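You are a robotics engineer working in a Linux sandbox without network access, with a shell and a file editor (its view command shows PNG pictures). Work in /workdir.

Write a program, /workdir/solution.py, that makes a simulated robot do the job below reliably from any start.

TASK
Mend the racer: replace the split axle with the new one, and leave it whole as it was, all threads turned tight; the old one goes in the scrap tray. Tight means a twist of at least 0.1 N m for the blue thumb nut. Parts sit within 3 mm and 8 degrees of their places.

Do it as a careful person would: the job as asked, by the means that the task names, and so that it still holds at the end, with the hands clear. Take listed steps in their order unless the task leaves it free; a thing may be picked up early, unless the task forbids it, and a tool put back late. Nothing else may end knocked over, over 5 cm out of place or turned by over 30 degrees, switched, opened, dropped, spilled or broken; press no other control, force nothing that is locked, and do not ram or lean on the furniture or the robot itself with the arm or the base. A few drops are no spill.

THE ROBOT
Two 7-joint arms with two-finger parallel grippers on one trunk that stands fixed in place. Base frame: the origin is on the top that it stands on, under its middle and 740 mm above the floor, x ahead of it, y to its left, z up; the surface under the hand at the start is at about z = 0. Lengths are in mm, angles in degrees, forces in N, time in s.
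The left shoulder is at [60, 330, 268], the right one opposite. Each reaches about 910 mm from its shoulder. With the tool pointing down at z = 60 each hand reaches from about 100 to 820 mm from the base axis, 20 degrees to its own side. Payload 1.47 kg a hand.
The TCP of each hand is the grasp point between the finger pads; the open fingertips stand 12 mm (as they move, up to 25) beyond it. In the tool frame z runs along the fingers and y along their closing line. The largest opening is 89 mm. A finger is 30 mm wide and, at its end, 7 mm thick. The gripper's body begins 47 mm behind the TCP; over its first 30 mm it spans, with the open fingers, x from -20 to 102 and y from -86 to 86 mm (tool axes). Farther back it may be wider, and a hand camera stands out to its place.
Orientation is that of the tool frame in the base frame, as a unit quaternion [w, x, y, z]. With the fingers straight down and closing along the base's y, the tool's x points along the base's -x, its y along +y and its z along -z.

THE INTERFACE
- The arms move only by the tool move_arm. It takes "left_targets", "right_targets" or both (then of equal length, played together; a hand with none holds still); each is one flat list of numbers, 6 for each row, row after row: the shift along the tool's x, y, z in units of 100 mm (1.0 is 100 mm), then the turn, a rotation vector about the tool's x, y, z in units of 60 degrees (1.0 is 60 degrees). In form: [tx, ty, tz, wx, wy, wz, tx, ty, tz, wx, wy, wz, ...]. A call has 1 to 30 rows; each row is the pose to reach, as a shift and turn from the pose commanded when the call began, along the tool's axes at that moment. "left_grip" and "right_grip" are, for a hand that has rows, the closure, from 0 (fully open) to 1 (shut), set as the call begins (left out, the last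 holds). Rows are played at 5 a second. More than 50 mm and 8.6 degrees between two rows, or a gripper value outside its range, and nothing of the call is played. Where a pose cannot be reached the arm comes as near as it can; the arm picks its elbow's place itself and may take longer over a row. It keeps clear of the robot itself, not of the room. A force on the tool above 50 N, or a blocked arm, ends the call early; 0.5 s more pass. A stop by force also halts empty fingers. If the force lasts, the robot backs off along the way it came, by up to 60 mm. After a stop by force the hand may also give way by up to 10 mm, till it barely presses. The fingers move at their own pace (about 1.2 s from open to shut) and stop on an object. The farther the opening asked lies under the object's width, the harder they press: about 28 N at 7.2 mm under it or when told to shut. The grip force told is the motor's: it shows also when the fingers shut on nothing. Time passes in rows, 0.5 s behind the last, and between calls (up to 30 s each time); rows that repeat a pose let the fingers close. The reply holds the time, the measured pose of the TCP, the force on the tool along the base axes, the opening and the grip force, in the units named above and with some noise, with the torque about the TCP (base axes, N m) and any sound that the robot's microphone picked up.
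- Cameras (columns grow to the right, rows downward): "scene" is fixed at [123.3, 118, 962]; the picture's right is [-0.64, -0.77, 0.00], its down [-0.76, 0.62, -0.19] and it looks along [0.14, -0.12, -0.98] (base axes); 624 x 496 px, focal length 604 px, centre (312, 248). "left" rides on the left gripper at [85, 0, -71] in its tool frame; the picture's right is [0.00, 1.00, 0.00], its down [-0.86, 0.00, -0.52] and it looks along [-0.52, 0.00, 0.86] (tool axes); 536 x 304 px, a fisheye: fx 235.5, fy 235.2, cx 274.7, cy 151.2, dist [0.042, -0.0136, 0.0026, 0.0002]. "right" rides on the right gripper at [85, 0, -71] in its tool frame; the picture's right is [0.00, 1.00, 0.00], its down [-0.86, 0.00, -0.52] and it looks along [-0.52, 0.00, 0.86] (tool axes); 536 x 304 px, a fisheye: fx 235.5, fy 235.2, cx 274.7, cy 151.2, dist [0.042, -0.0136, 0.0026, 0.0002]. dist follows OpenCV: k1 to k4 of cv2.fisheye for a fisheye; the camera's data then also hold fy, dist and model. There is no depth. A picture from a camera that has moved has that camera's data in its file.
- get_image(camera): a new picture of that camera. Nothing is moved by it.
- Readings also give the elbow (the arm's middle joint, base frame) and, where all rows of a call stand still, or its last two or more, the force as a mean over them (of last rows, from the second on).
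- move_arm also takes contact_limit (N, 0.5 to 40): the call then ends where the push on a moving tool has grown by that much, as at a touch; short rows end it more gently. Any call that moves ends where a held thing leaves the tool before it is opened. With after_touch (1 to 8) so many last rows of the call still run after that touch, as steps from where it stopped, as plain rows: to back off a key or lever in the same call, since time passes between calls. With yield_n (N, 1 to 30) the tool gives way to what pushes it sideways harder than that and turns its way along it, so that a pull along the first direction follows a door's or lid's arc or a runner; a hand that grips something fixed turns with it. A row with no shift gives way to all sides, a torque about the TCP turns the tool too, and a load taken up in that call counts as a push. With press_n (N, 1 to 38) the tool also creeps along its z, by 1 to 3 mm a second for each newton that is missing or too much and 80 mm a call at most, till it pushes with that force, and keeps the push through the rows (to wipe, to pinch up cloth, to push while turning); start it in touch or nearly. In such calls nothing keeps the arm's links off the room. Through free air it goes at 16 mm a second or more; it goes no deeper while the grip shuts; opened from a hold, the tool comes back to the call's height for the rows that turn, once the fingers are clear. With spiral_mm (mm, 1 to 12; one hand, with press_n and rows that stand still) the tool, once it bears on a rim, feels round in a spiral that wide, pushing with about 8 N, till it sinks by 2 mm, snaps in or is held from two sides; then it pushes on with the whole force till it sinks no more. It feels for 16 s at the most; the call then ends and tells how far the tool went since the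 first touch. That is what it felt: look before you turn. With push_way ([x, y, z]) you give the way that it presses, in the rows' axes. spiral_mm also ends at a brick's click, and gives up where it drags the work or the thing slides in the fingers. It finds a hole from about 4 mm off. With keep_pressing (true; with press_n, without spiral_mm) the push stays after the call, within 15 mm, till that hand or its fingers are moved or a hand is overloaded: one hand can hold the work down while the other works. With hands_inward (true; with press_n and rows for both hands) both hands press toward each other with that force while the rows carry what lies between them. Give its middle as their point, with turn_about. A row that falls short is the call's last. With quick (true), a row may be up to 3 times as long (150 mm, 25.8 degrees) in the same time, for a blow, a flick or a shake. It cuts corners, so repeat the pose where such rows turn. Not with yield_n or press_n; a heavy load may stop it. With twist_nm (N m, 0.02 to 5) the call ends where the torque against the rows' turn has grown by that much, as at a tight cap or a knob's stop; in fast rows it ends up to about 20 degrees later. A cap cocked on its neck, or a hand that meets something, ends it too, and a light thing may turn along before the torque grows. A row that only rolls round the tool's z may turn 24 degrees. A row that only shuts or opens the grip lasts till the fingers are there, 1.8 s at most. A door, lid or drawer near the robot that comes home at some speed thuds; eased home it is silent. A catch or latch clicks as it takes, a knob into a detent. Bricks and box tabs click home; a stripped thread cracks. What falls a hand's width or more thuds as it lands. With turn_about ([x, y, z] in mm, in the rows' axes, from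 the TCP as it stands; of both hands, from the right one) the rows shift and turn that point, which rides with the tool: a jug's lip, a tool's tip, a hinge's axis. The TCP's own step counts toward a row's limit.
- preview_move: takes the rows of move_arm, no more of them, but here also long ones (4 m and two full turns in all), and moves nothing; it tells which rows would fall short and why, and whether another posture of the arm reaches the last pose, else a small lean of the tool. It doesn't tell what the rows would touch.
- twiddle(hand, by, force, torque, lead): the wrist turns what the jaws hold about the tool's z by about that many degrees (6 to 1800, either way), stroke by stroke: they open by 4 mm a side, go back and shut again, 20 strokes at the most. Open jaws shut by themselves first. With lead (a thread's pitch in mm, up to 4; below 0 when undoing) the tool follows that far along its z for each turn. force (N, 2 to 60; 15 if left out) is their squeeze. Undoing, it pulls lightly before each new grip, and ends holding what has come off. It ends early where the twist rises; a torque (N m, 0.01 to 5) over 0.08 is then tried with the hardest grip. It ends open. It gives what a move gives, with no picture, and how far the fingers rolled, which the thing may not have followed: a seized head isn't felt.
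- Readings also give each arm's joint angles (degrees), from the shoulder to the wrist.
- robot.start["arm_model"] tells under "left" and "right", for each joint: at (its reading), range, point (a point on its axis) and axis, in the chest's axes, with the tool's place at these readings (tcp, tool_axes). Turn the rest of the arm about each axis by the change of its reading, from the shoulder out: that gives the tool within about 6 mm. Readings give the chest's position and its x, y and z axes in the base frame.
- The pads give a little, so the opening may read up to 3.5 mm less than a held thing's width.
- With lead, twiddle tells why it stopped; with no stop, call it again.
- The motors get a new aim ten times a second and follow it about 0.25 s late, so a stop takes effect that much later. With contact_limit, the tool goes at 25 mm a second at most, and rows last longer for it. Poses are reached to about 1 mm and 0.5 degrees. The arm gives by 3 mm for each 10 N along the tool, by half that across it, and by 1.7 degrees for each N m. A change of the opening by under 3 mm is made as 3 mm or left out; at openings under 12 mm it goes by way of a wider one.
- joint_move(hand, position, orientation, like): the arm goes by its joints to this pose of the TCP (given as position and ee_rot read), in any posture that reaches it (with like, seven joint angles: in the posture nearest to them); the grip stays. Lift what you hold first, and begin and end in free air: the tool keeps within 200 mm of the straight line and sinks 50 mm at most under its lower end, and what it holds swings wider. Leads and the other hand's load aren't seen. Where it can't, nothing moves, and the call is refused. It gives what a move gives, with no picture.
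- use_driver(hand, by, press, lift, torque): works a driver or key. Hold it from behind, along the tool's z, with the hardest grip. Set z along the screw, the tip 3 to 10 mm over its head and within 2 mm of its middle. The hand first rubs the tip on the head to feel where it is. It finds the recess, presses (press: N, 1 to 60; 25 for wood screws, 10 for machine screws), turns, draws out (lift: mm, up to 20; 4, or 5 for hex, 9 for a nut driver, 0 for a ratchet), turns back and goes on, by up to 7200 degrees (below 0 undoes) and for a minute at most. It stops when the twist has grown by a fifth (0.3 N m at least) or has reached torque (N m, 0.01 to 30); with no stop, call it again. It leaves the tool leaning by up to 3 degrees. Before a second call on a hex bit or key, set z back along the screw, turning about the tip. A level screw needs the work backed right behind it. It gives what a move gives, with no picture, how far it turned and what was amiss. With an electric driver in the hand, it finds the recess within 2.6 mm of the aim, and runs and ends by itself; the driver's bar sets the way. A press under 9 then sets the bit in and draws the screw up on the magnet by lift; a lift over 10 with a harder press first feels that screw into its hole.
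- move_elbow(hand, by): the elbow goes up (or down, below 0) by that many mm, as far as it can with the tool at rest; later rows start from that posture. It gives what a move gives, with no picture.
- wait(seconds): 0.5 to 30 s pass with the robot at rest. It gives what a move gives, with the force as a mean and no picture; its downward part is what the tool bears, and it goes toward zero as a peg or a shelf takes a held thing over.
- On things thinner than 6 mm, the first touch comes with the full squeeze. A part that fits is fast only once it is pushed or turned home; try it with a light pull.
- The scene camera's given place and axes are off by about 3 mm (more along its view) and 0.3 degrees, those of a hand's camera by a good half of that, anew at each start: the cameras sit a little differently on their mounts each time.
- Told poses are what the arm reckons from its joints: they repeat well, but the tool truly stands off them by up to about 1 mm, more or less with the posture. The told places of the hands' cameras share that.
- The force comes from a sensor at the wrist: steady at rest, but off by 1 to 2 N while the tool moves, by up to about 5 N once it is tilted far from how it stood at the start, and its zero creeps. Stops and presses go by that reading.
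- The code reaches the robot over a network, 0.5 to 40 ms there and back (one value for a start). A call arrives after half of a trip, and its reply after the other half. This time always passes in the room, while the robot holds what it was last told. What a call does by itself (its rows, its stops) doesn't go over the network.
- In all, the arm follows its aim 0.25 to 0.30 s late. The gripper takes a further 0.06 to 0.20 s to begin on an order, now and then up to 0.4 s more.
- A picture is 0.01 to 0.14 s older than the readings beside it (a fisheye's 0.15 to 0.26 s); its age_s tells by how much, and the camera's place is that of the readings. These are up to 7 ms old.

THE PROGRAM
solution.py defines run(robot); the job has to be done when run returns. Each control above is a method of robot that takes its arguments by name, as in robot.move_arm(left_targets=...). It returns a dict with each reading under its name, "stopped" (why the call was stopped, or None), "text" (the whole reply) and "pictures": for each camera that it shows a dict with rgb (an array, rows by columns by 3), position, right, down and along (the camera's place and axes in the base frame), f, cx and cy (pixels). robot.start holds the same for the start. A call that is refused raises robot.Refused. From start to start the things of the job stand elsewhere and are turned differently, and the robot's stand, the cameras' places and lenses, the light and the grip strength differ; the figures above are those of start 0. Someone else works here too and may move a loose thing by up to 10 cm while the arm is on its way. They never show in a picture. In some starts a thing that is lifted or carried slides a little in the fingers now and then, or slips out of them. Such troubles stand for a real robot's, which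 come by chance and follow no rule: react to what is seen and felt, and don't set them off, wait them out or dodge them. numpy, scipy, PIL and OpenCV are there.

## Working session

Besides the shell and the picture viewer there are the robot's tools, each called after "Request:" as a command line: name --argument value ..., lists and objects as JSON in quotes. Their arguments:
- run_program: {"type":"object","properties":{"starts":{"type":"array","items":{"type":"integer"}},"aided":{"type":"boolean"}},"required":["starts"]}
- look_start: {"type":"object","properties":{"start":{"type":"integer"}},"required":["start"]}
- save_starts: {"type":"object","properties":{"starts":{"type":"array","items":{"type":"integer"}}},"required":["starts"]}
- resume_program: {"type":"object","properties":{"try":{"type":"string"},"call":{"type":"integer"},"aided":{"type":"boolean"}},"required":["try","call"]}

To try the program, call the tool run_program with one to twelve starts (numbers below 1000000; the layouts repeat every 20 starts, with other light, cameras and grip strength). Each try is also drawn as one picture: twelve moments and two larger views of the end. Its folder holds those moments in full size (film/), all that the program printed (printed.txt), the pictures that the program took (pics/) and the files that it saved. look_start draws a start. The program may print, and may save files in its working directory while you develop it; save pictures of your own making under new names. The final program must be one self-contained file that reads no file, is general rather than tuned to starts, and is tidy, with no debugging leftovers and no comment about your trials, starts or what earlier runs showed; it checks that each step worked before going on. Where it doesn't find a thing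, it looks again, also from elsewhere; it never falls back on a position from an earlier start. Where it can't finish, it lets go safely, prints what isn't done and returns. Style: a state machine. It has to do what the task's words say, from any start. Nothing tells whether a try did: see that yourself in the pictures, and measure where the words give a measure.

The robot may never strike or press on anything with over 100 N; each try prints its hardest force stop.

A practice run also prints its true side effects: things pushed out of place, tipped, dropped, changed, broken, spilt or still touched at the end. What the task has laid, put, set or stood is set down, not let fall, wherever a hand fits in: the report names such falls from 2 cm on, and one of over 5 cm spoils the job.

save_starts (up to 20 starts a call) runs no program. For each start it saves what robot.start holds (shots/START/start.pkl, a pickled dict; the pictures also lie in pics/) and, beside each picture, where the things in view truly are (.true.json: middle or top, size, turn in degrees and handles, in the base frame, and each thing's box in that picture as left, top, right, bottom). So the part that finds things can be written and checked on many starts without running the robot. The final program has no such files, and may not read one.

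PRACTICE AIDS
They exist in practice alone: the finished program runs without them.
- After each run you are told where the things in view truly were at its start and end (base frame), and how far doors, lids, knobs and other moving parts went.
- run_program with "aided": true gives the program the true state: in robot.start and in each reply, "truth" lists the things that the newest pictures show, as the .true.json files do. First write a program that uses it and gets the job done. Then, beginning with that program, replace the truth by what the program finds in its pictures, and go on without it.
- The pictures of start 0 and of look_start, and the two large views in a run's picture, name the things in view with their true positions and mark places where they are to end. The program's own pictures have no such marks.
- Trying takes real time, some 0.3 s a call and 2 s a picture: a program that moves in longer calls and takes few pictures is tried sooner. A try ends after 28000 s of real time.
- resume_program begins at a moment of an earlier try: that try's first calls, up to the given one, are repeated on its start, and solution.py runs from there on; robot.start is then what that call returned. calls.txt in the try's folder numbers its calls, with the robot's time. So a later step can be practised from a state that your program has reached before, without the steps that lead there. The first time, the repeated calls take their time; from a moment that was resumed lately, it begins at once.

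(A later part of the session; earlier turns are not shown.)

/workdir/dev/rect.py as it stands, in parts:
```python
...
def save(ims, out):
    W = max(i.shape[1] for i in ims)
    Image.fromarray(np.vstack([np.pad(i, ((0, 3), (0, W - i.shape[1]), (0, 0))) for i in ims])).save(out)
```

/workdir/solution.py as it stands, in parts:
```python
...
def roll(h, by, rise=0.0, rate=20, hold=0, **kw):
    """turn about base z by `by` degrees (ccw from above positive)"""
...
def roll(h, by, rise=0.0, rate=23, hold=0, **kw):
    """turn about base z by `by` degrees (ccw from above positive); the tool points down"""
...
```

View /workdir/dev/m.png

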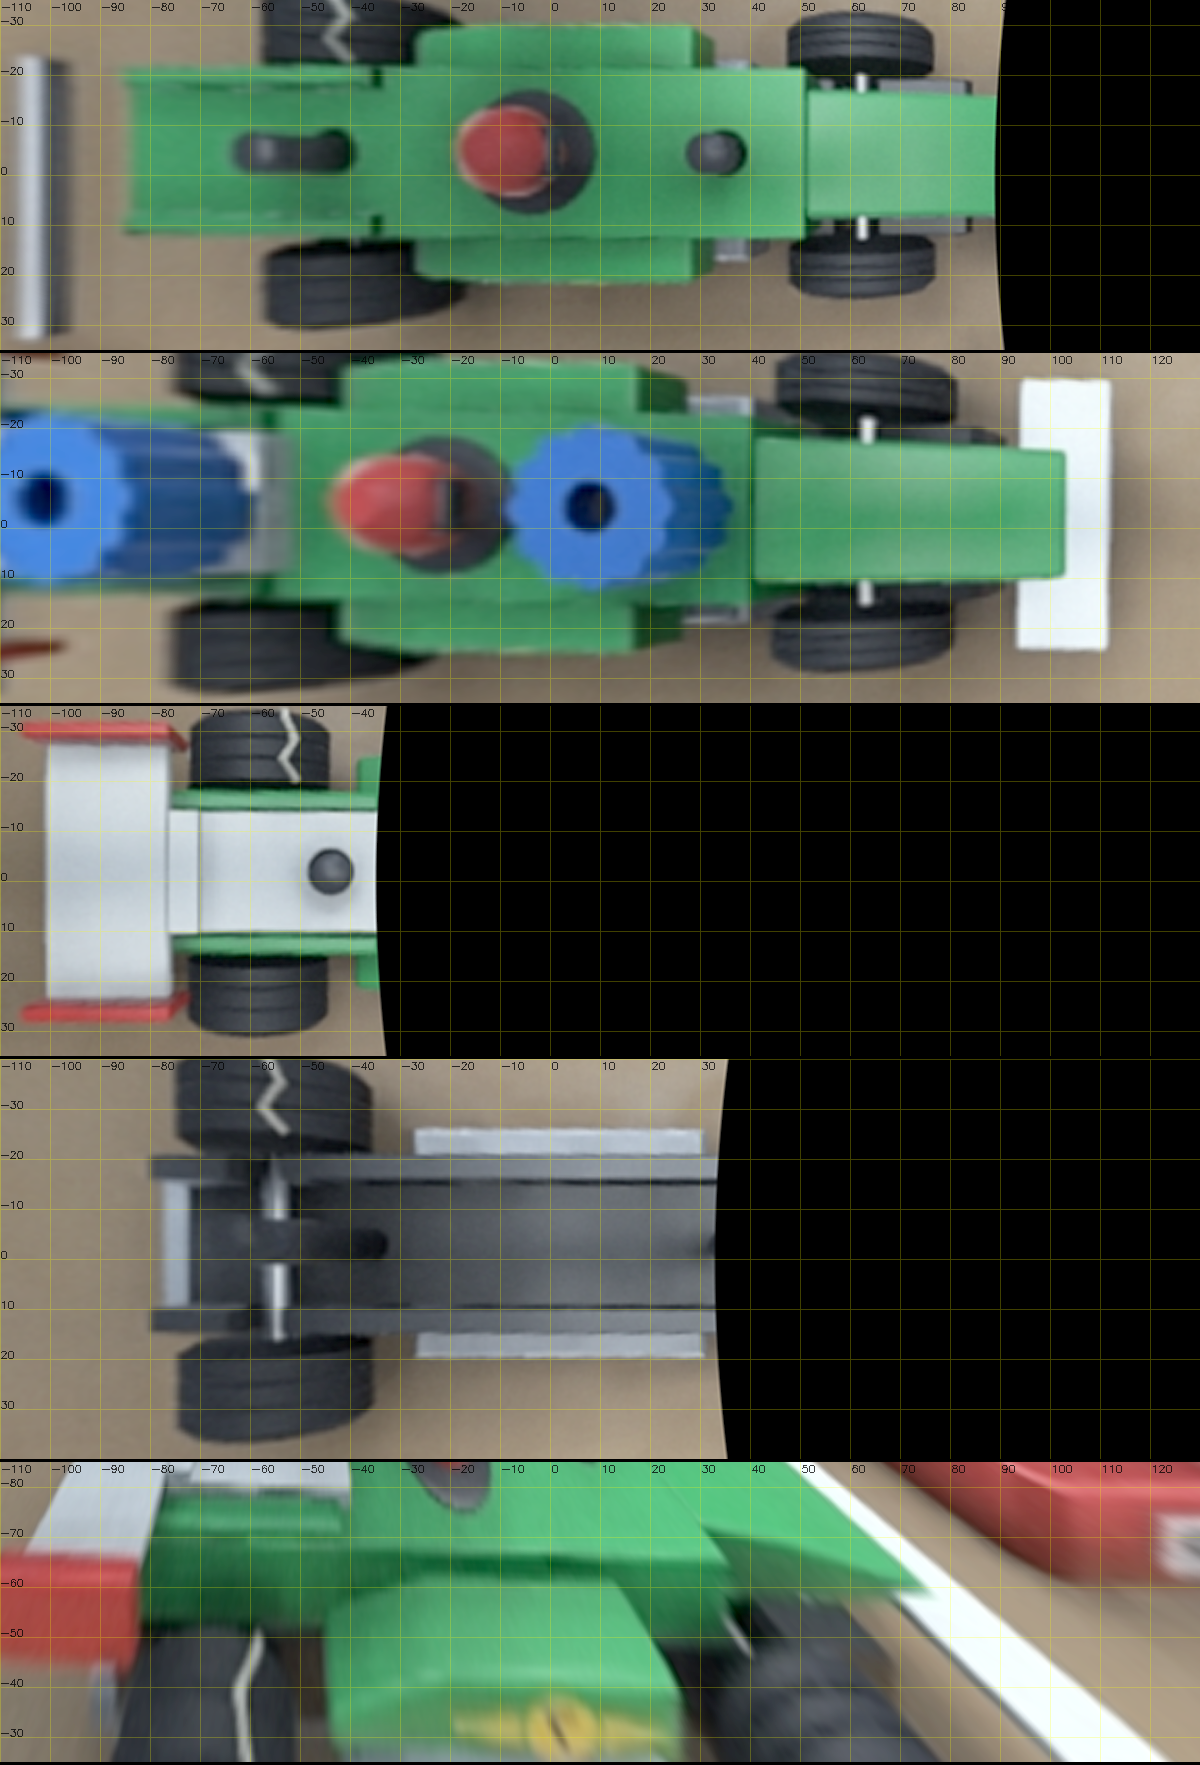

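```bash
cd /workdir; mkdir -p src
cat > src/a_head.py <<'EOF'
"""Mend the toy racer: take it apart, swap the split axle for the new one, and build it up again.

The program is a state machine (class Job). Parts are located by fitting solid models to the hand
camera's pictures, and seated by touch. Lengths are in mm, angles in degrees, poses are 4 x 4 matrices.
"""
import cv2
import numpy as np
from scipy.spatial.transform import Rotation


# ---------------------------------------------------------------------------------------------- poses

def pose(shift=(0, 0, 0), turn=(0, 0, 0)):
    """A pose from a shift and a rotation vector."""
    T = np.eye(4)
    T[:3, :3] = Rotation.from_rotvec(np.asarray(turn, float), degrees=True).as_matrix()
    T[:3, 3] = shift
    return T


def flat(x, y, z, yaw=0.0):
    return pose((x, y, z), (0, 0, yaw))


def inverse(T):
    return np.linalg.inv(T)


def apply(T, points):
    return np.asarray(points, float) @ T[:3, :3].T + T[:3, 3]


def turn_of(T):
    return Rotation.from_matrix(T[:3, :3]).as_rotvec(degrees=True)


def shifted(T, shift):
    """The pose moved along the base axes."""
    return pose(shift) @ T


def at_height(T, z):
    return shifted(T, (0, 0, z - T[2, 3]))


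def heading(T):
    return np.degrees(np.arctan2(T[1, 0], T[0, 0]))


def wrap(angle, period=360.0):
    return (angle + period / 2) % period - period / 2


def gap(A, B):
    """Distance and angle between two poses."""
    return np.linalg.norm(A[:3, 3] - B[:3, 3]), np.linalg.norm(turn_of(inverse(A) @ B))


def apart(A, B):
    """Distance between two poses as seen from above."""
    return np.linalg.norm(A[:2, 3] - B[:2, 3])


EOF
cat > src/b_solids.py <<'EOF'
# --------------------------------------------------------------------------------------------- shapes
# A shape is a list of convex solids (colour, corner points). x points to the racer's nose, z up.

def prism(profile, ys):
    """An outline in (x, z), drawn out between two values of y."""
    return np.array([(x, y, z) for x, z in profile for y in ys], float)


def box(xs, ys, zs):
    return prism([(x, z) for x in xs for z in zs], ys)


def lathe(rings, x=0.0, sides=20):
    """A solid round an upright axis, from (radius, z) rings."""
    a = np.arange(sides) * 2 * np.pi / sides
    return np.vstack([np.c_[x + r * np.cos(a), r * np.sin(a), np.full(sides, z)] for r, z in rings])


def roller(rings):
    """A solid round the y axis, from (radius, y) rings."""
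    return lathe(rings)[:, [0, 2, 1]]


def both_sides(colour, points):
    return [(colour, points), (colour, points * (1, -1, 1))]


def placed(T, shape):
    return [(colour, apply(T, points)) for colour, points in shape]


def corners(shape):
    return np.vstack([points for _, points in shape])


def fingertip(opening):
    """How far the fingertips stand beyond the TCP; the fingers swing on 55 mm links."""
    return np.sqrt(55.0 ** 2 - (opening / 2 - 9.0) ** 2) - 29.7


def finger_shape(opening):
    """The fingers and their links in the tool frame, a little oversize."""
    y, z = opening / 2, fingertip(opening)
    blade = np.vstack([box((-16, 16), (y - 1, y + 8), (z + 1,)), box((-17, 17), (y - 1, y + 15), (z - 45,))])
    link = np.vstack([box((-17, 17), (y + 3, y + 28), (z - 36,)), box((-17, 17), (max(y - 5, 0), y + 62), (z - 72,))])
    return both_sides('hidden', blade) + both_sides('hidden', link)


EOF
cat > src/d_vision.py <<'EOF'
# --------------------------------------------------------------------------------------------- vision

BOARD_RGB = np.array([146.0, 123.0, 95.0], np.float32)
PLANAR = np.array([6.0, 6.0, 0, 0, 0, 6.0])          # spreads of shift and turn for a thing that lies flat
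MOUNT = np.array([2.0, 2.0, 2.0, 0.25, 0.25, 0.25])  # the same for the camera on its mount


def ramp(values, low, high):
    return np.clip((values - low) / (high - low), 0, 1)


def sample(image, pixels):
    xy = np.asarray(pixels, np.float32)
    return cv2.remap(image, xy[..., 0], xy[..., 1], cv2.INTER_LINEAR)


def balanced(rgb):
    """The picture with its colour cast and exposure evened out on the brown board."""
    rgb = rgb.astype(np.float32)
    r, g, b = np.moveaxis(rgb, 2, 0)
    board = (r > 60) & (r - b > 0.17 * r) & (r - b < 0.55 * r) & (g - b > 0.3 * (r - b)) & (r > g)
    if board.sum() < 2000:
        return rgb
    return rgb * BOARD_RGB / np.median(rgb[board], axis=0)


def colour_maps(rgb):
    """For each colour of the kit, how well each pixel matches it (0 to 1)."""
    r, g, b = np.moveaxis(cv2.GaussianBlur(rgb, (0, 0), 0.6), 2, 0)
    maps = {'green': ramp((g - np.maximum(r, b)) / (g + 15), 0.05, 0.2),
            'blue': ramp((b - np.maximum(r, g)) / (b + 15), 0.18, 0.33),
            'red': ramp((r - np.maximum(g, b)) / (r + 15), 0.3, 0.48),
            'yellow': ramp((np.minimum(r, g) - b) / (r + 15), 0.28, 0.42)}
    warm = ramp((r - b) / (r + 15), 0.05, 0.2)
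    grey = (1 - warm) * (1 - maps['green']) * (1 - maps['blue'])
    light = ramp((r + g + b) / 3, 65, 115)
    maps.update(white=grey * light, dark=grey * (1 - light), board=warm * (1 - maps['red']) * (1 - maps['yellow']))
    return maps


class Shot:
    """One picture: its colours, its camera, and the pixels that the robot's own fingers hide."""

    def __init__(self, picture, mount=None, tool=None, opening=None):
        self.told = pose(picture['position'])
        self.told[:3, :3] = Rotation.from_matrix(np.c_[picture['right'], picture['down'], picture['along']]).as_matrix()
        self.camera = self.told if mount is None else self.told @ mount
        self.focal = np.array([picture['f'], picture.get('fy', picture['f'])])
        self.centre = np.array([picture['cx'], picture['cy']]) - 0.5
        self.dist = picture['dist'] if picture.get('model') == 'fisheye' else None
        self.tool = tool
        self.rgb = balanced(picture['rgb'])
        self.maps = colour_maps(self.rgb)
        self.frame = self.field_of_view()
        self.clear = self.frame.copy()
        if tool is not None:
            for _, points in placed(tool, finger_shape(opening)):
                cv2.fillConvexPoly(self.clear, cv2.convexHull(self.pixels(points).round().astype(np.int32)), 0)

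    def field_of_view(self):
        seen = np.zeros(self.rgb.shape[:2], np.float32)
        seen[2:-2, 2:-2] = 1
        if self.dist is not None:
            rows, columns = np.indices(seen.shape)
            seen[np.hypot(columns - self.centre[0], rows - self.centre[1]) > 1.1 * self.focal[0]] = 0
            seen[-20:] = 0
        return seen

    def pixels(self, points, camera=None):
        q = apply(inverse(self.camera if camera is None else camera), points)
        if self.dist is None:
            return self.centre + self.focal * q[..., :2] / q[..., 2:]
        radius = np.linalg.norm(q[..., :2], axis=-1, keepdims=True) + 1e-9
        angle = np.arctan2(radius, q[..., 2:])
        bent = angle * (1 + sum(k * angle ** (2 * i + 2) for i, k in enumerate(self.dist)))
        return self.centre + self.focal * bent * q[..., :2] / radius

    def cast(self, points, z):
        """Where the lines of sight through the points meet the level plane at z."""
        eye = self.camera[:3, 3]
        return eye[:2] + (points[:, :2] - eye[:2]) * (eye[2] - z) / np.maximum(eye[2] - points[:, 2:], 5.0)


class Plan:
    """A shot redrawn as a plan of the level plane at z, between the corners low and high."""

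    def __init__(self, shot, z, low, high, step):
        self.shot, self.z, self.low, self.step = shot, z, np.asarray(low, float), step
        self.size = np.ceil((np.asarray(high) - self.low) / step).astype(int)[::-1] + 1

    def cells(self, points):
        return (self.shot.cast(points, self.z) - self.low) / self.step

    def view(self, images):
        rows, columns = np.indices(self.size)
        points = np.dstack([self.low[0] + columns * self.step, self.low[1] + rows * self.step, np.full(self.size, self.z)])
        pixels = self.shot.pixels(points)
        return [sample(image, pixels) for image in images]

    def paint(self, solids):
        """An image of the solids' numbers (from 1), higher ones painted over lower ones."""
        labels = np.zeros(self.size, np.uint8)
        for i in np.argsort([points[:, 2].max() for _, points in solids], kind='stable'):
            outline = cv2.convexHull((self.cells(solids[i][1]) * 16).round().astype(np.int32))
            cv2.fillConvexPoly(labels, outline, int(i + 1), shift=4)
        return labels


def plan_around(shot, solids, margin, step):
    points = corners(solids)
    z = points[:, 2].mean()
    spread = shot.cast(points, z)
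    return Plan(shot, z, spread.min(0) - margin, spread.max(0) + margin, step)


def outline(shot, solids, others):
    """Points where the solids should show a change of colour: (solid, corner, next corner, fraction) each."""
    plan = plan_around(shot, solids, 5.0, 0.4)
    colours = np.array([''] + [colour for colour, _ in solids + others])
    labels = plan.paint(solids + others)
    found = []
    for i, (colour, points) in enumerate(solids):
        if colour in ('hidden', 'yellow'):
            continue
        cells = plan.cells(points)
        ring = cv2.convexHull(cells.astype(np.float32), returnPoints=False)[:, 0]
        for a, b in zip(ring, np.roll(ring, -1)):
            along = cells[b] - cells[a]
            length = np.linalg.norm(along)
            if length < 2:
                continue
            count = max(1, int(length / 5))
            fractions = (np.arange(count) + 0.5) / count
            spots = cells[a] + fractions[:, None] * along
            outward = 3 * np.array([along[1], -along[0]]) / length
            inner, outer = (labels[tuple((spots + s * outward).round().astype(int).T[::-1])] for s in (-1, 1))
            shows = (inner == i + 1) & (colours[outer] != colour) & (colours[outer] != 'hidden')
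            found += [(i, a, b, f) for f in fractions[shows]]
    return found


def match_edges(shot, solids, marks, reach, visible):
    """Seek each outline point across its edge: points, normals, pixels found, and how sure each one is."""
    starts, ends = (np.array([solids[m[0]][1][m[k]] for m in marks]) for k in (1, 2))
    points = starts + np.array([m[3] for m in marks])[:, None] * (ends - starts)
    expected = shot.pixels(points)
    along = shot.pixels(points + 0.01 * (ends - starts)) - expected
    normals = np.c_[along[:, 1], -along[:, 0]] / np.linalg.norm(along, axis=1, keepdims=True)
    middles = shot.pixels(np.array([solid.mean(0) for _, solid in solids]))[[m[0] for m in marks]]
    normals *= np.sign(np.sum(normals * (expected - middles), axis=1, keepdims=True))

    offsets = np.arange(-reach - 2.5, reach + 2.6, 0.5)
    lines = expected[:, None] + offsets[:, None] * normals[:, None]
    colours = np.array([solids[m[0]][0] for m in marks])
    match = np.zeros(lines.shape[:2], np.float32)
    for colour in set(colours):
        match[colours == colour] = sample(shot.maps[colour], lines[colours == colour])
    kernel = np.r_[np.ones(5), 0, -np.ones(5)][None] / 5
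    drop = cv2.filter2D(match, -1, kernel)[:, 5:-5]
    best = np.argmax(drop - 0.15 * (offsets[5:-5] / reach) ** 2, axis=1)
    index = np.arange(len(marks))
    sure = ramp(drop[index, best], 0.15, 0.5)

    window = best[:, None] + np.arange(11)
    rgb = sample(shot.rgb, lines)[index[:, None], window]
    contrast = rgb[:, :1] - rgb[:, -1:]
    inside = np.sum((rgb - rgb[:, -1:]) * contrast, axis=2) / (np.sum(contrast ** 2, axis=2) + 1e-6)
    offset = offsets[best + 5] + 0.5 * np.sum(np.clip(inside, 0, 1) - 0.5, axis=1)
    in_view = sample(visible, lines)[index[:, None], window].min(axis=1) > 0.9
    found = expected + offset[:, None] * normals
    return points[in_view], normals[in_view], found[in_view], sure[in_view]


def fit(shots, shape, guess, spread=PLANAR, others=(), held=False, calibrate=False, reaches=(10, 6, 3, 2)):
    """Move a shape from its guessed pose till its outline lies on the pictures' edges.

    spread tells how far it may shift and turn along its own axes (0: not at all). With calibrate the
    camera's mount is fitted too. Gives the pose, the share of the outline that agrees, and the mount.
    """
    spreads = np.r_[spread, MOUNT if calibrate else np.zeros(6)]
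    free = np.flatnonzero(spreads)
    x = np.zeros(12)
    cameras = [shot.camera for shot in shots]
    agreement = 0.0

    def misses(x, edges):
        T, mount = guess @ pose(x[:3], x[3:6]), pose(x[6:9], x[9:])
        return np.concatenate([np.sum((shot.pixels(apply(T, own), camera @ mount) - found) * normals, axis=1)
                               for shot, camera, own, normals, found, _ in edges])

    for reach in reaches:
        T = guess @ pose(x[:3], x[3:6])
        solids, edges = placed(T, shape), []
        for shot, camera in zip(shots, cameras):
            marks = outline(shot, solids, list(others))
            if marks:
                points, *rest = match_edges(shot, solids, marks, reach, shot.frame if held else shot.clear)
                edges.append((shot, camera, apply(inverse(T), points), *rest))
        sure = np.concatenate([edge[-1] for edge in edges] + [[]])
        if sure.sum() < 8:
            return guess, 0.0, np.eye(4)
        for _ in range(4):
            miss = misses(x, edges)
            slopes = np.array([(misses(x + 0.05 * np.eye(12)[k], edges) - miss) / 0.05 for k in free]).T
            weights = sure / (1 + (miss / (0.35 * reach)) ** 2)
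            normal = slopes.T @ (slopes * weights[:, None]) + np.diag(spreads[free] ** -2.0)
            x[free] -= np.linalg.solve(normal, slopes.T @ (weights * miss) + x[free] / spreads[free] ** 2)
        agreement = float(np.mean(sure * (np.abs(misses(x, edges)) < 1.5)))
        for shot, camera in zip(shots, cameras):
            shot.camera = camera @ pose(x[6:9], x[9:])
    return guess @ pose(x[:3], x[3:6]), agreement, pose(x[6:9], x[9:])


EOF
cat > dev/vis.py <<'EOF'
import pickle, sys, os
from PIL import Image
for f in ('a_head', 'b_solids', 'c_parts', 'd_vision', 'e_search'):
    p = f'/workdir/src/{f}.py'
    if os.path.exists(p): exec(compile(open(p).read(), p, 'exec'))
NOM = pose((85, 0, -71)); 
def load(f, mount=None, opening=None):
    d = pickle.load(open(f, 'rb')); pic = d['pic']
    if 'tool' in d: return Shot(pic, d['mount'] if mount is None else mount, d['tool'], d['opening'])
    C = pose(pic['position']); C[:3, :3] = np.c_[pic['right'], pic['down'], pic['along']]
    M = pose((85.8, 0, -70.5)); M[:3, :3] = np.c_[[0, 1, 0], [-0.8557, 0, -0.5175], [-0.5175, 0, 0.8557]]
    s = Shot(pic, mount, C @ inverse(M), opening or 89); s.truth = d['r'].get('truth'); return s
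def draw(shot, solids, others=(), scale=3, held=False, crop=True, reach=2):
    im = cv2.resize(np.clip(shot.rgb, 0, 255).astype(np.uint8), None, fx=scale, fy=scale, interpolation=cv2.INTER_CUBIC)
    m = cv2.resize((shot.clear < 0.5).astype(np.uint8), None, fx=scale, fy=scale, interpolation=cv2.INTER_NEAREST)
    cv2.drawContours(im, cv2.findContours(m, cv2.RETR_LIST, cv2.CHAIN_APPROX_NONE)[0], -1, (255, 128, 0), 1)
    marks = outline(shot, solids, list(others))
    if not marks: return im
    P, N, F, S = match_edges(shot, solids, marks, reach, shot.frame if held else shot.clear)
    E = shot.pixels(P)
    for e, f, s in zip(E, F, S):
        ok = s > 0.5 and np.linalg.norm(e - f) < 1.5
        cv2.circle(im, tuple(((e + 0.5) * scale - 0.5).round().astype(int)), 1, (255, 255, 0) if ok else (255, 0, 255), -1)
    if crop and len(E):
        lo = np.maximum((E.min(0) - 12) * scale, 0).astype(int); hi = ((E.max(0) + 12) * scale).astype(int)
        im = im[lo[1]:hi[1], lo[0]:hi[0]]
    return im
def sheet(ims, out='/workdir/dev/m.png', width=1800):
    rows, cur, w = [], [], 0
    for im in ims:
        if cur and w + im.shape[1] > width: rows.append(cur); cur, w = [], 0
        cur.append(im); w += im.shape[1] + 2
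    rows.append(cur)
    R = []
    for r in rows:
        H = max(i.shape[0] for i in r); R.append(np.hstack([np.pad(i, ((0, H + 2 - i.shape[0]), (0, 2), (0, 0))) for i in r]))
    W = max(r.shape[1] for r in R)
    Image.fromarray(np.vstack([np.pad(r, ((0, 0), (0, W - r.shape[1]), (0, 0))) for r in R])).save(out)
def show(T): return f"({T[0,3]:.2f},{T[1,3]:.2f},{T[2,3]:.2f}) h{heading(T):.2f}"
def six(T): return np.round(np.r_[T[:3, 3], turn_of(T)], 2)
EOF
cat > dev/shapes.py <<'EOF'
from vis import *
P0 = dict(nr=12.8, nh=7, 
 b0=-85, b1=50, bw=17, bz=56, r1=-36, rz=59, n1=103, nw=13, nz0=53, nz1=44, nb=38, f0=94, f1=112, fw=27, fz=41,
 p0=-36, p1=30, pw=27, pz0=46, pz1=50, pm=-10, pb=38, cx=-4, cr=12, cz=58, hx=-4, hr=8, hz=62,
 t0=-77, t1=-31, tw=12.2, tz=61, w0=-99, w1=-75, wz0=63, wz1=67, e0=-102, e1=-75, ei=25.5, eo=28, ez0=54, ez1=70,
 ar=18, ai=20, ao=36, ab=2, sr=2.5, hub=11, fi=20, fo=30, az=28.5, ax=-62, fx=58)
def shapes(P):
    g = type('P', (), P)
    nut = [('blue', lathe([(g.nr, -g.nh), (g.nr, g.nh)]))]
    body = [('white', box((g.f0, g.f1), (-g.fw, g.fw), (38, g.fz))),
            *both_sides('green', prism([(g.p0, g.pb), (g.p1, g.pb), (g.p1, g.pz1), (g.pm, g.pz1), (g.p0, g.pz0)], (g.bw, g.pw))),
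            ('green', prism([(g.b1, 38), (g.n1, g.nb), (g.n1, g.nz1), (g.b1, g.nz0)], (-g.nw, g.nw))),
            ('green', box((g.b0, g.b1), (-g.bw, g.bw), (38, g.bz))),
            *both_sides('green', box((g.b0, g.r1), (13, g.bw), (g.bz, g.rz))),
            ('dark', lathe([(g.cr, 56), (g.cr, g.cz)], g.cx)),
            ('red', lathe([(g.hr * np.cos(a), g.hz + g.hr * np.sin(a)) for a in np.radians([-30, 0, 30, 55, 80])], g.hx))]
    wing = [('white', box((g.t0, g.t1), (-g.tw, g.tw), (56, g.tz))), ('white', box((g.w0, g.w1), (-g.ei, g.ei), (g.wz0, g.wz1))),
            *both_sides('red', box((g.e0, g.e1), (g.ei, g.eo), (g.ez0, g.ez1)))]
    def axle(i, o): return [('white', roller([(g.sr, -i), (g.sr, i)])), *both_sides('dark', roller([(g.ar - g.ab, i), (g.ar, i + g.ab), (g.ar, o - g.ab), (g.ar - g.ab, o)]))]
    S = dict(nut=nut, body=body, wing=wing, axle=axle(g.ai, g.ao), front=axle(g.fi, g.fo))
    S['racer'] = body + wing + placed(pose((34, 0, 63)), nut) + placed(pose((-44, 0, 68)), nut)
    S['wheels'] = placed(pose((g.ax, 0, g.az)), S['axle']) + placed(pose((g.fx, 0, g.az)), S['front'])
    return S
if __name__ == '__main__':
    import time
    S = shapes(P0)
    for st, c in ((1, (230, -80)), (3, (280, -130)), (4, (230, -80)), (6, (230, -80)), (7, (230, -80)), (8, (280, -30)), (13, (230, -80)), (15, (280, -30)), (18, (230, -80))):
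        shots = [load(f'../runs/009_start{st}/c{k}.pkl') for k in range(4)]
        t = time.time()
        T, a, M = fit(shots, S['racer'], flat(*c, 0, 90), calibrate=True, reaches=(10, 6, 3, 2, 2))
        print(st, show(shifted(T, (-c[0], -c[1], 0))), round(a, 2), six(M), round(time.time() - t, 2))
    sheet([draw(s, placed(T, S['racer'])) for s in shots])
EOF
cd dev; python3 shapes.py
```

```text
1 (1.90,0.85,0.00) h89.87 0.78 [ 0.32  1.28  0.76  0.16 -0.13  0.09] 0.23
3 (-1.30,1.20,0.00) h89.83 0.77 [-1.15  0.17  1.78  0.07 -0.25  0.03] 0.23
4 (0.37,1.81,0.00) h89.99 0.78 [-0.03  1.49 -2.07  0.05  0.05 -0.09] 0.22
6 (0.42,0.38,0.00) h90.47 0.79 [ 0.52 -0.05  0.81  0.34  0.   -0.18] 0.22
7 (0.74,1.90,0.00) h90.02 0.78 [ 1.86  1.79  2.69  0.04 -0.03  0.08] 0.22
8 (0.70,-0.16,0.00) h90.14 0.79 [ 0.17 -0.8  -2.91  0.03 -0.01  0.08] 0.23
13 (1.41,-0.55,0.00) h89.59 0.76 [ 1.47  1.34  1.77  0.31 -0.04  0.14] 0.23
15 (-2.05,0.35,0.00) h90.07 0.74 [ 1.29 -0.24  1.6   0.21  0.1  -0.01] 0.23
18 (-1.53,-1.01,0.00) h90.05 0.78 [ 1.9  -0.39 -2.42  0.18 -0.15  0.1 ] 0.23
```

View /workdir/dev/m.png

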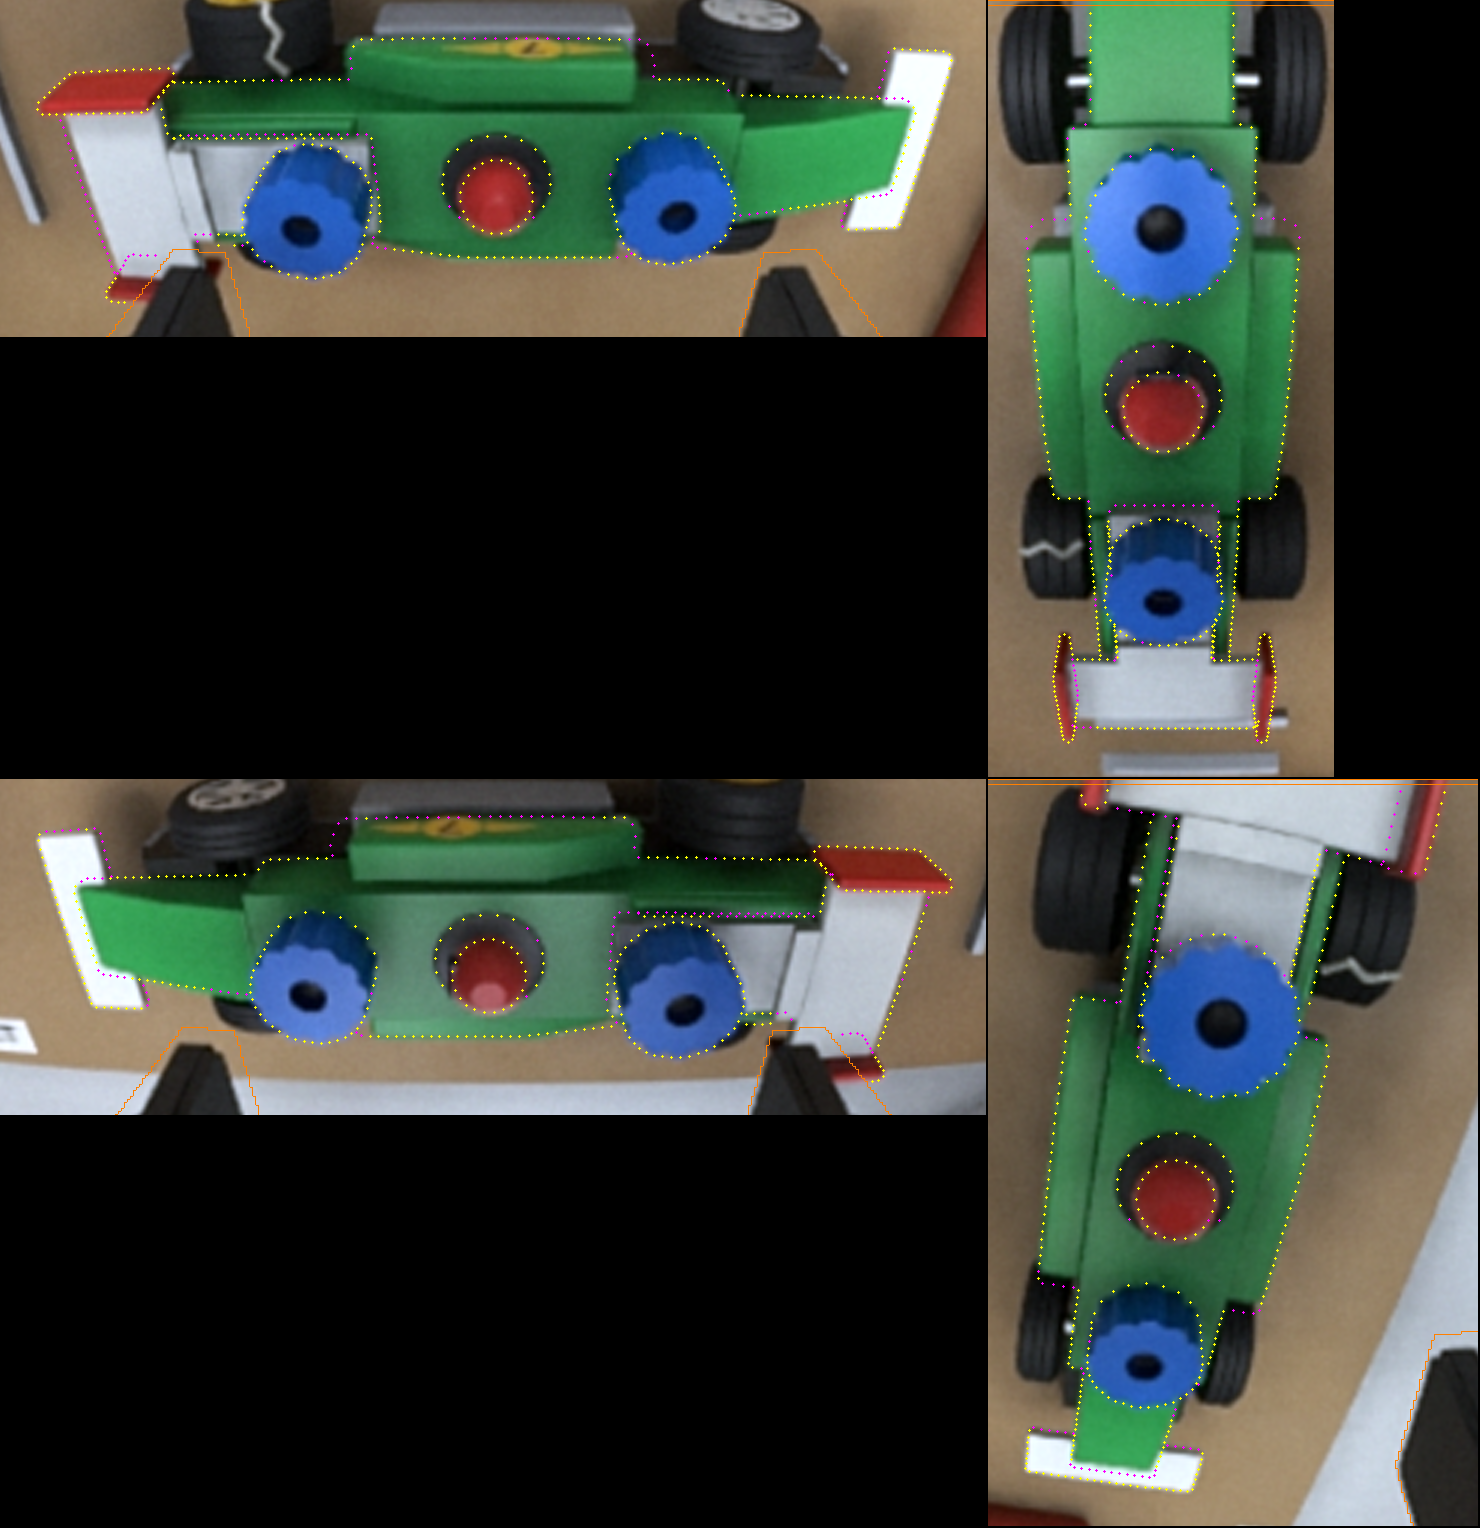

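```bash
cd /workdir; ls; ls src dev runs; cat src/a_head.py src/b_solids.py
```

```text
dev
pics
runs
shots
solution.py
src
start0
dev:
base.py
m.png
m2.png
mont.py
rect.py
scenes0.png
scenes1.png
scenes2.png
scenes3.png
shapes.py
vis.py
x1.py
x2.py
x3.py
x4.py
x5.py
x6.py
x7.py
x8.py

runs:
002_start0
003_start0
004_start0
005_start0
006_start0
007_start14
008_start0
009_start1
009_start13
009_start15
009_start16
009_start18
009_start2
009_start3
009_start4
009_start6
009_start7
009_start8
009_start9

src:
a_head.py
b_solids.py
d_vision.py
"""Mend the toy racer: take it apart, swap the split axle for the new one, and build it up again.

The program is a state machine (class Job). Parts are located by fitting solid models to the hand
camera's pictures, and seated by touch. Lengths are in mm, angles in degrees, poses are 4 x 4 matrices.
"""
import cv2
import numpy as np
from scipy.spatial.transform import Rotation


# ---------------------------------------------------------------------------------------------- poses

def pose(shift=(0, 0, 0), turn=(0, 0, 0)):
    """A pose from a shift and a rotation vector."""
    T = np.eye(4)
    T[:3, :3] = Rotation.from_rotvec(np.asarray(turn, float), degrees=True).as_matrix()
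    T[:3, 3] = shift
    return T


def flat(x, y, z, yaw=0.0):
    return pose((x, y, z), (0, 0, yaw))


def inverse(T):
    return np.linalg.inv(T)


def apply(T, points):
    return np.asarray(points, float) @ T[:3, :3].T + T[:3, 3]


def turn_of(T):
    return Rotation.from_matrix(T[:3, :3]).as_rotvec(degrees=True)


def shifted(T, shift):
    """The pose moved along the base axes."""
    return pose(shift) @ T


def at_height(T, z):
    return shifted(T, (0, 0, z - T[2, 3]))


def heading(T):
    return np.degrees(np.arctan2(T[1, 0], T[0, 0]))


def wrap(angle, period=360.0):
    return (angle + period / 2) % period - period / 2


def gap(A, B):
    """Distance and angle between two poses."""
    return np.linalg.norm(A[:3, 3] - B[:3, 3]), np.linalg.norm(turn_of(inverse(A) @ B))


def apart(A, B):
    """Distance between two poses as seen from above."""
    return np.linalg.norm(A[:2, 3] - B[:2, 3])


# --------------------------------------------------------------------------------------------- shapes
# A shape is a list of convex solids (colour, corner points). x points to the racer's nose, z up.

def prism(profile, ys):
    """An outline in (x, z), drawn out between two values of y."""
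    return np.array([(x, y, z) for x, z in profile for y in ys], float)


def box(xs, ys, zs):
    return prism([(x, z) for x in xs for z in zs], ys)


def lathe(rings, x=0.0, sides=20):
    """A solid round an upright axis, from (radius, z) rings."""
    a = np.arange(sides) * 2 * np.pi / sides
    return np.vstack([np.c_[x + r * np.cos(a), r * np.sin(a), np.full(sides, z)] for r, z in rings])


def roller(rings):
    """A solid round the y axis, from (radius, y) rings."""
    return lathe(rings)[:, [0, 2, 1]]


def both_sides(colour, points):
    return [(colour, points), (colour, points * (1, -1, 1))]


def placed(T, shape):
    return [(colour, apply(T, points)) for colour, points in shape]


def corners(shape):
    return np.vstack([points for _, points in shape])


def fingertip(opening):
    """How far the fingertips stand beyond the TCP; the fingers swing on 55 mm links."""
    return np.sqrt(55.0 ** 2 - (opening / 2 - 9.0) ** 2) - 29.7


def finger_shape(opening):
    """The fingers and their links in the tool frame, a little oversize."""
    y, z = opening / 2, fingertip(opening)
    blade = np.vstack([box((-16, 16), (y - 1, y + 8), (z + 1,)), box((-17, 17), (y - 1, y + 15), (z - 45,))])
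    link = np.vstack([box((-17, 17), (y + 3, y + 28), (z - 36,)), box((-17, 17), (max(y - 5, 0), y + 62), (z - 72,))])
    return both_sides('hidden', blade) + both_sides('hidden', link)
```

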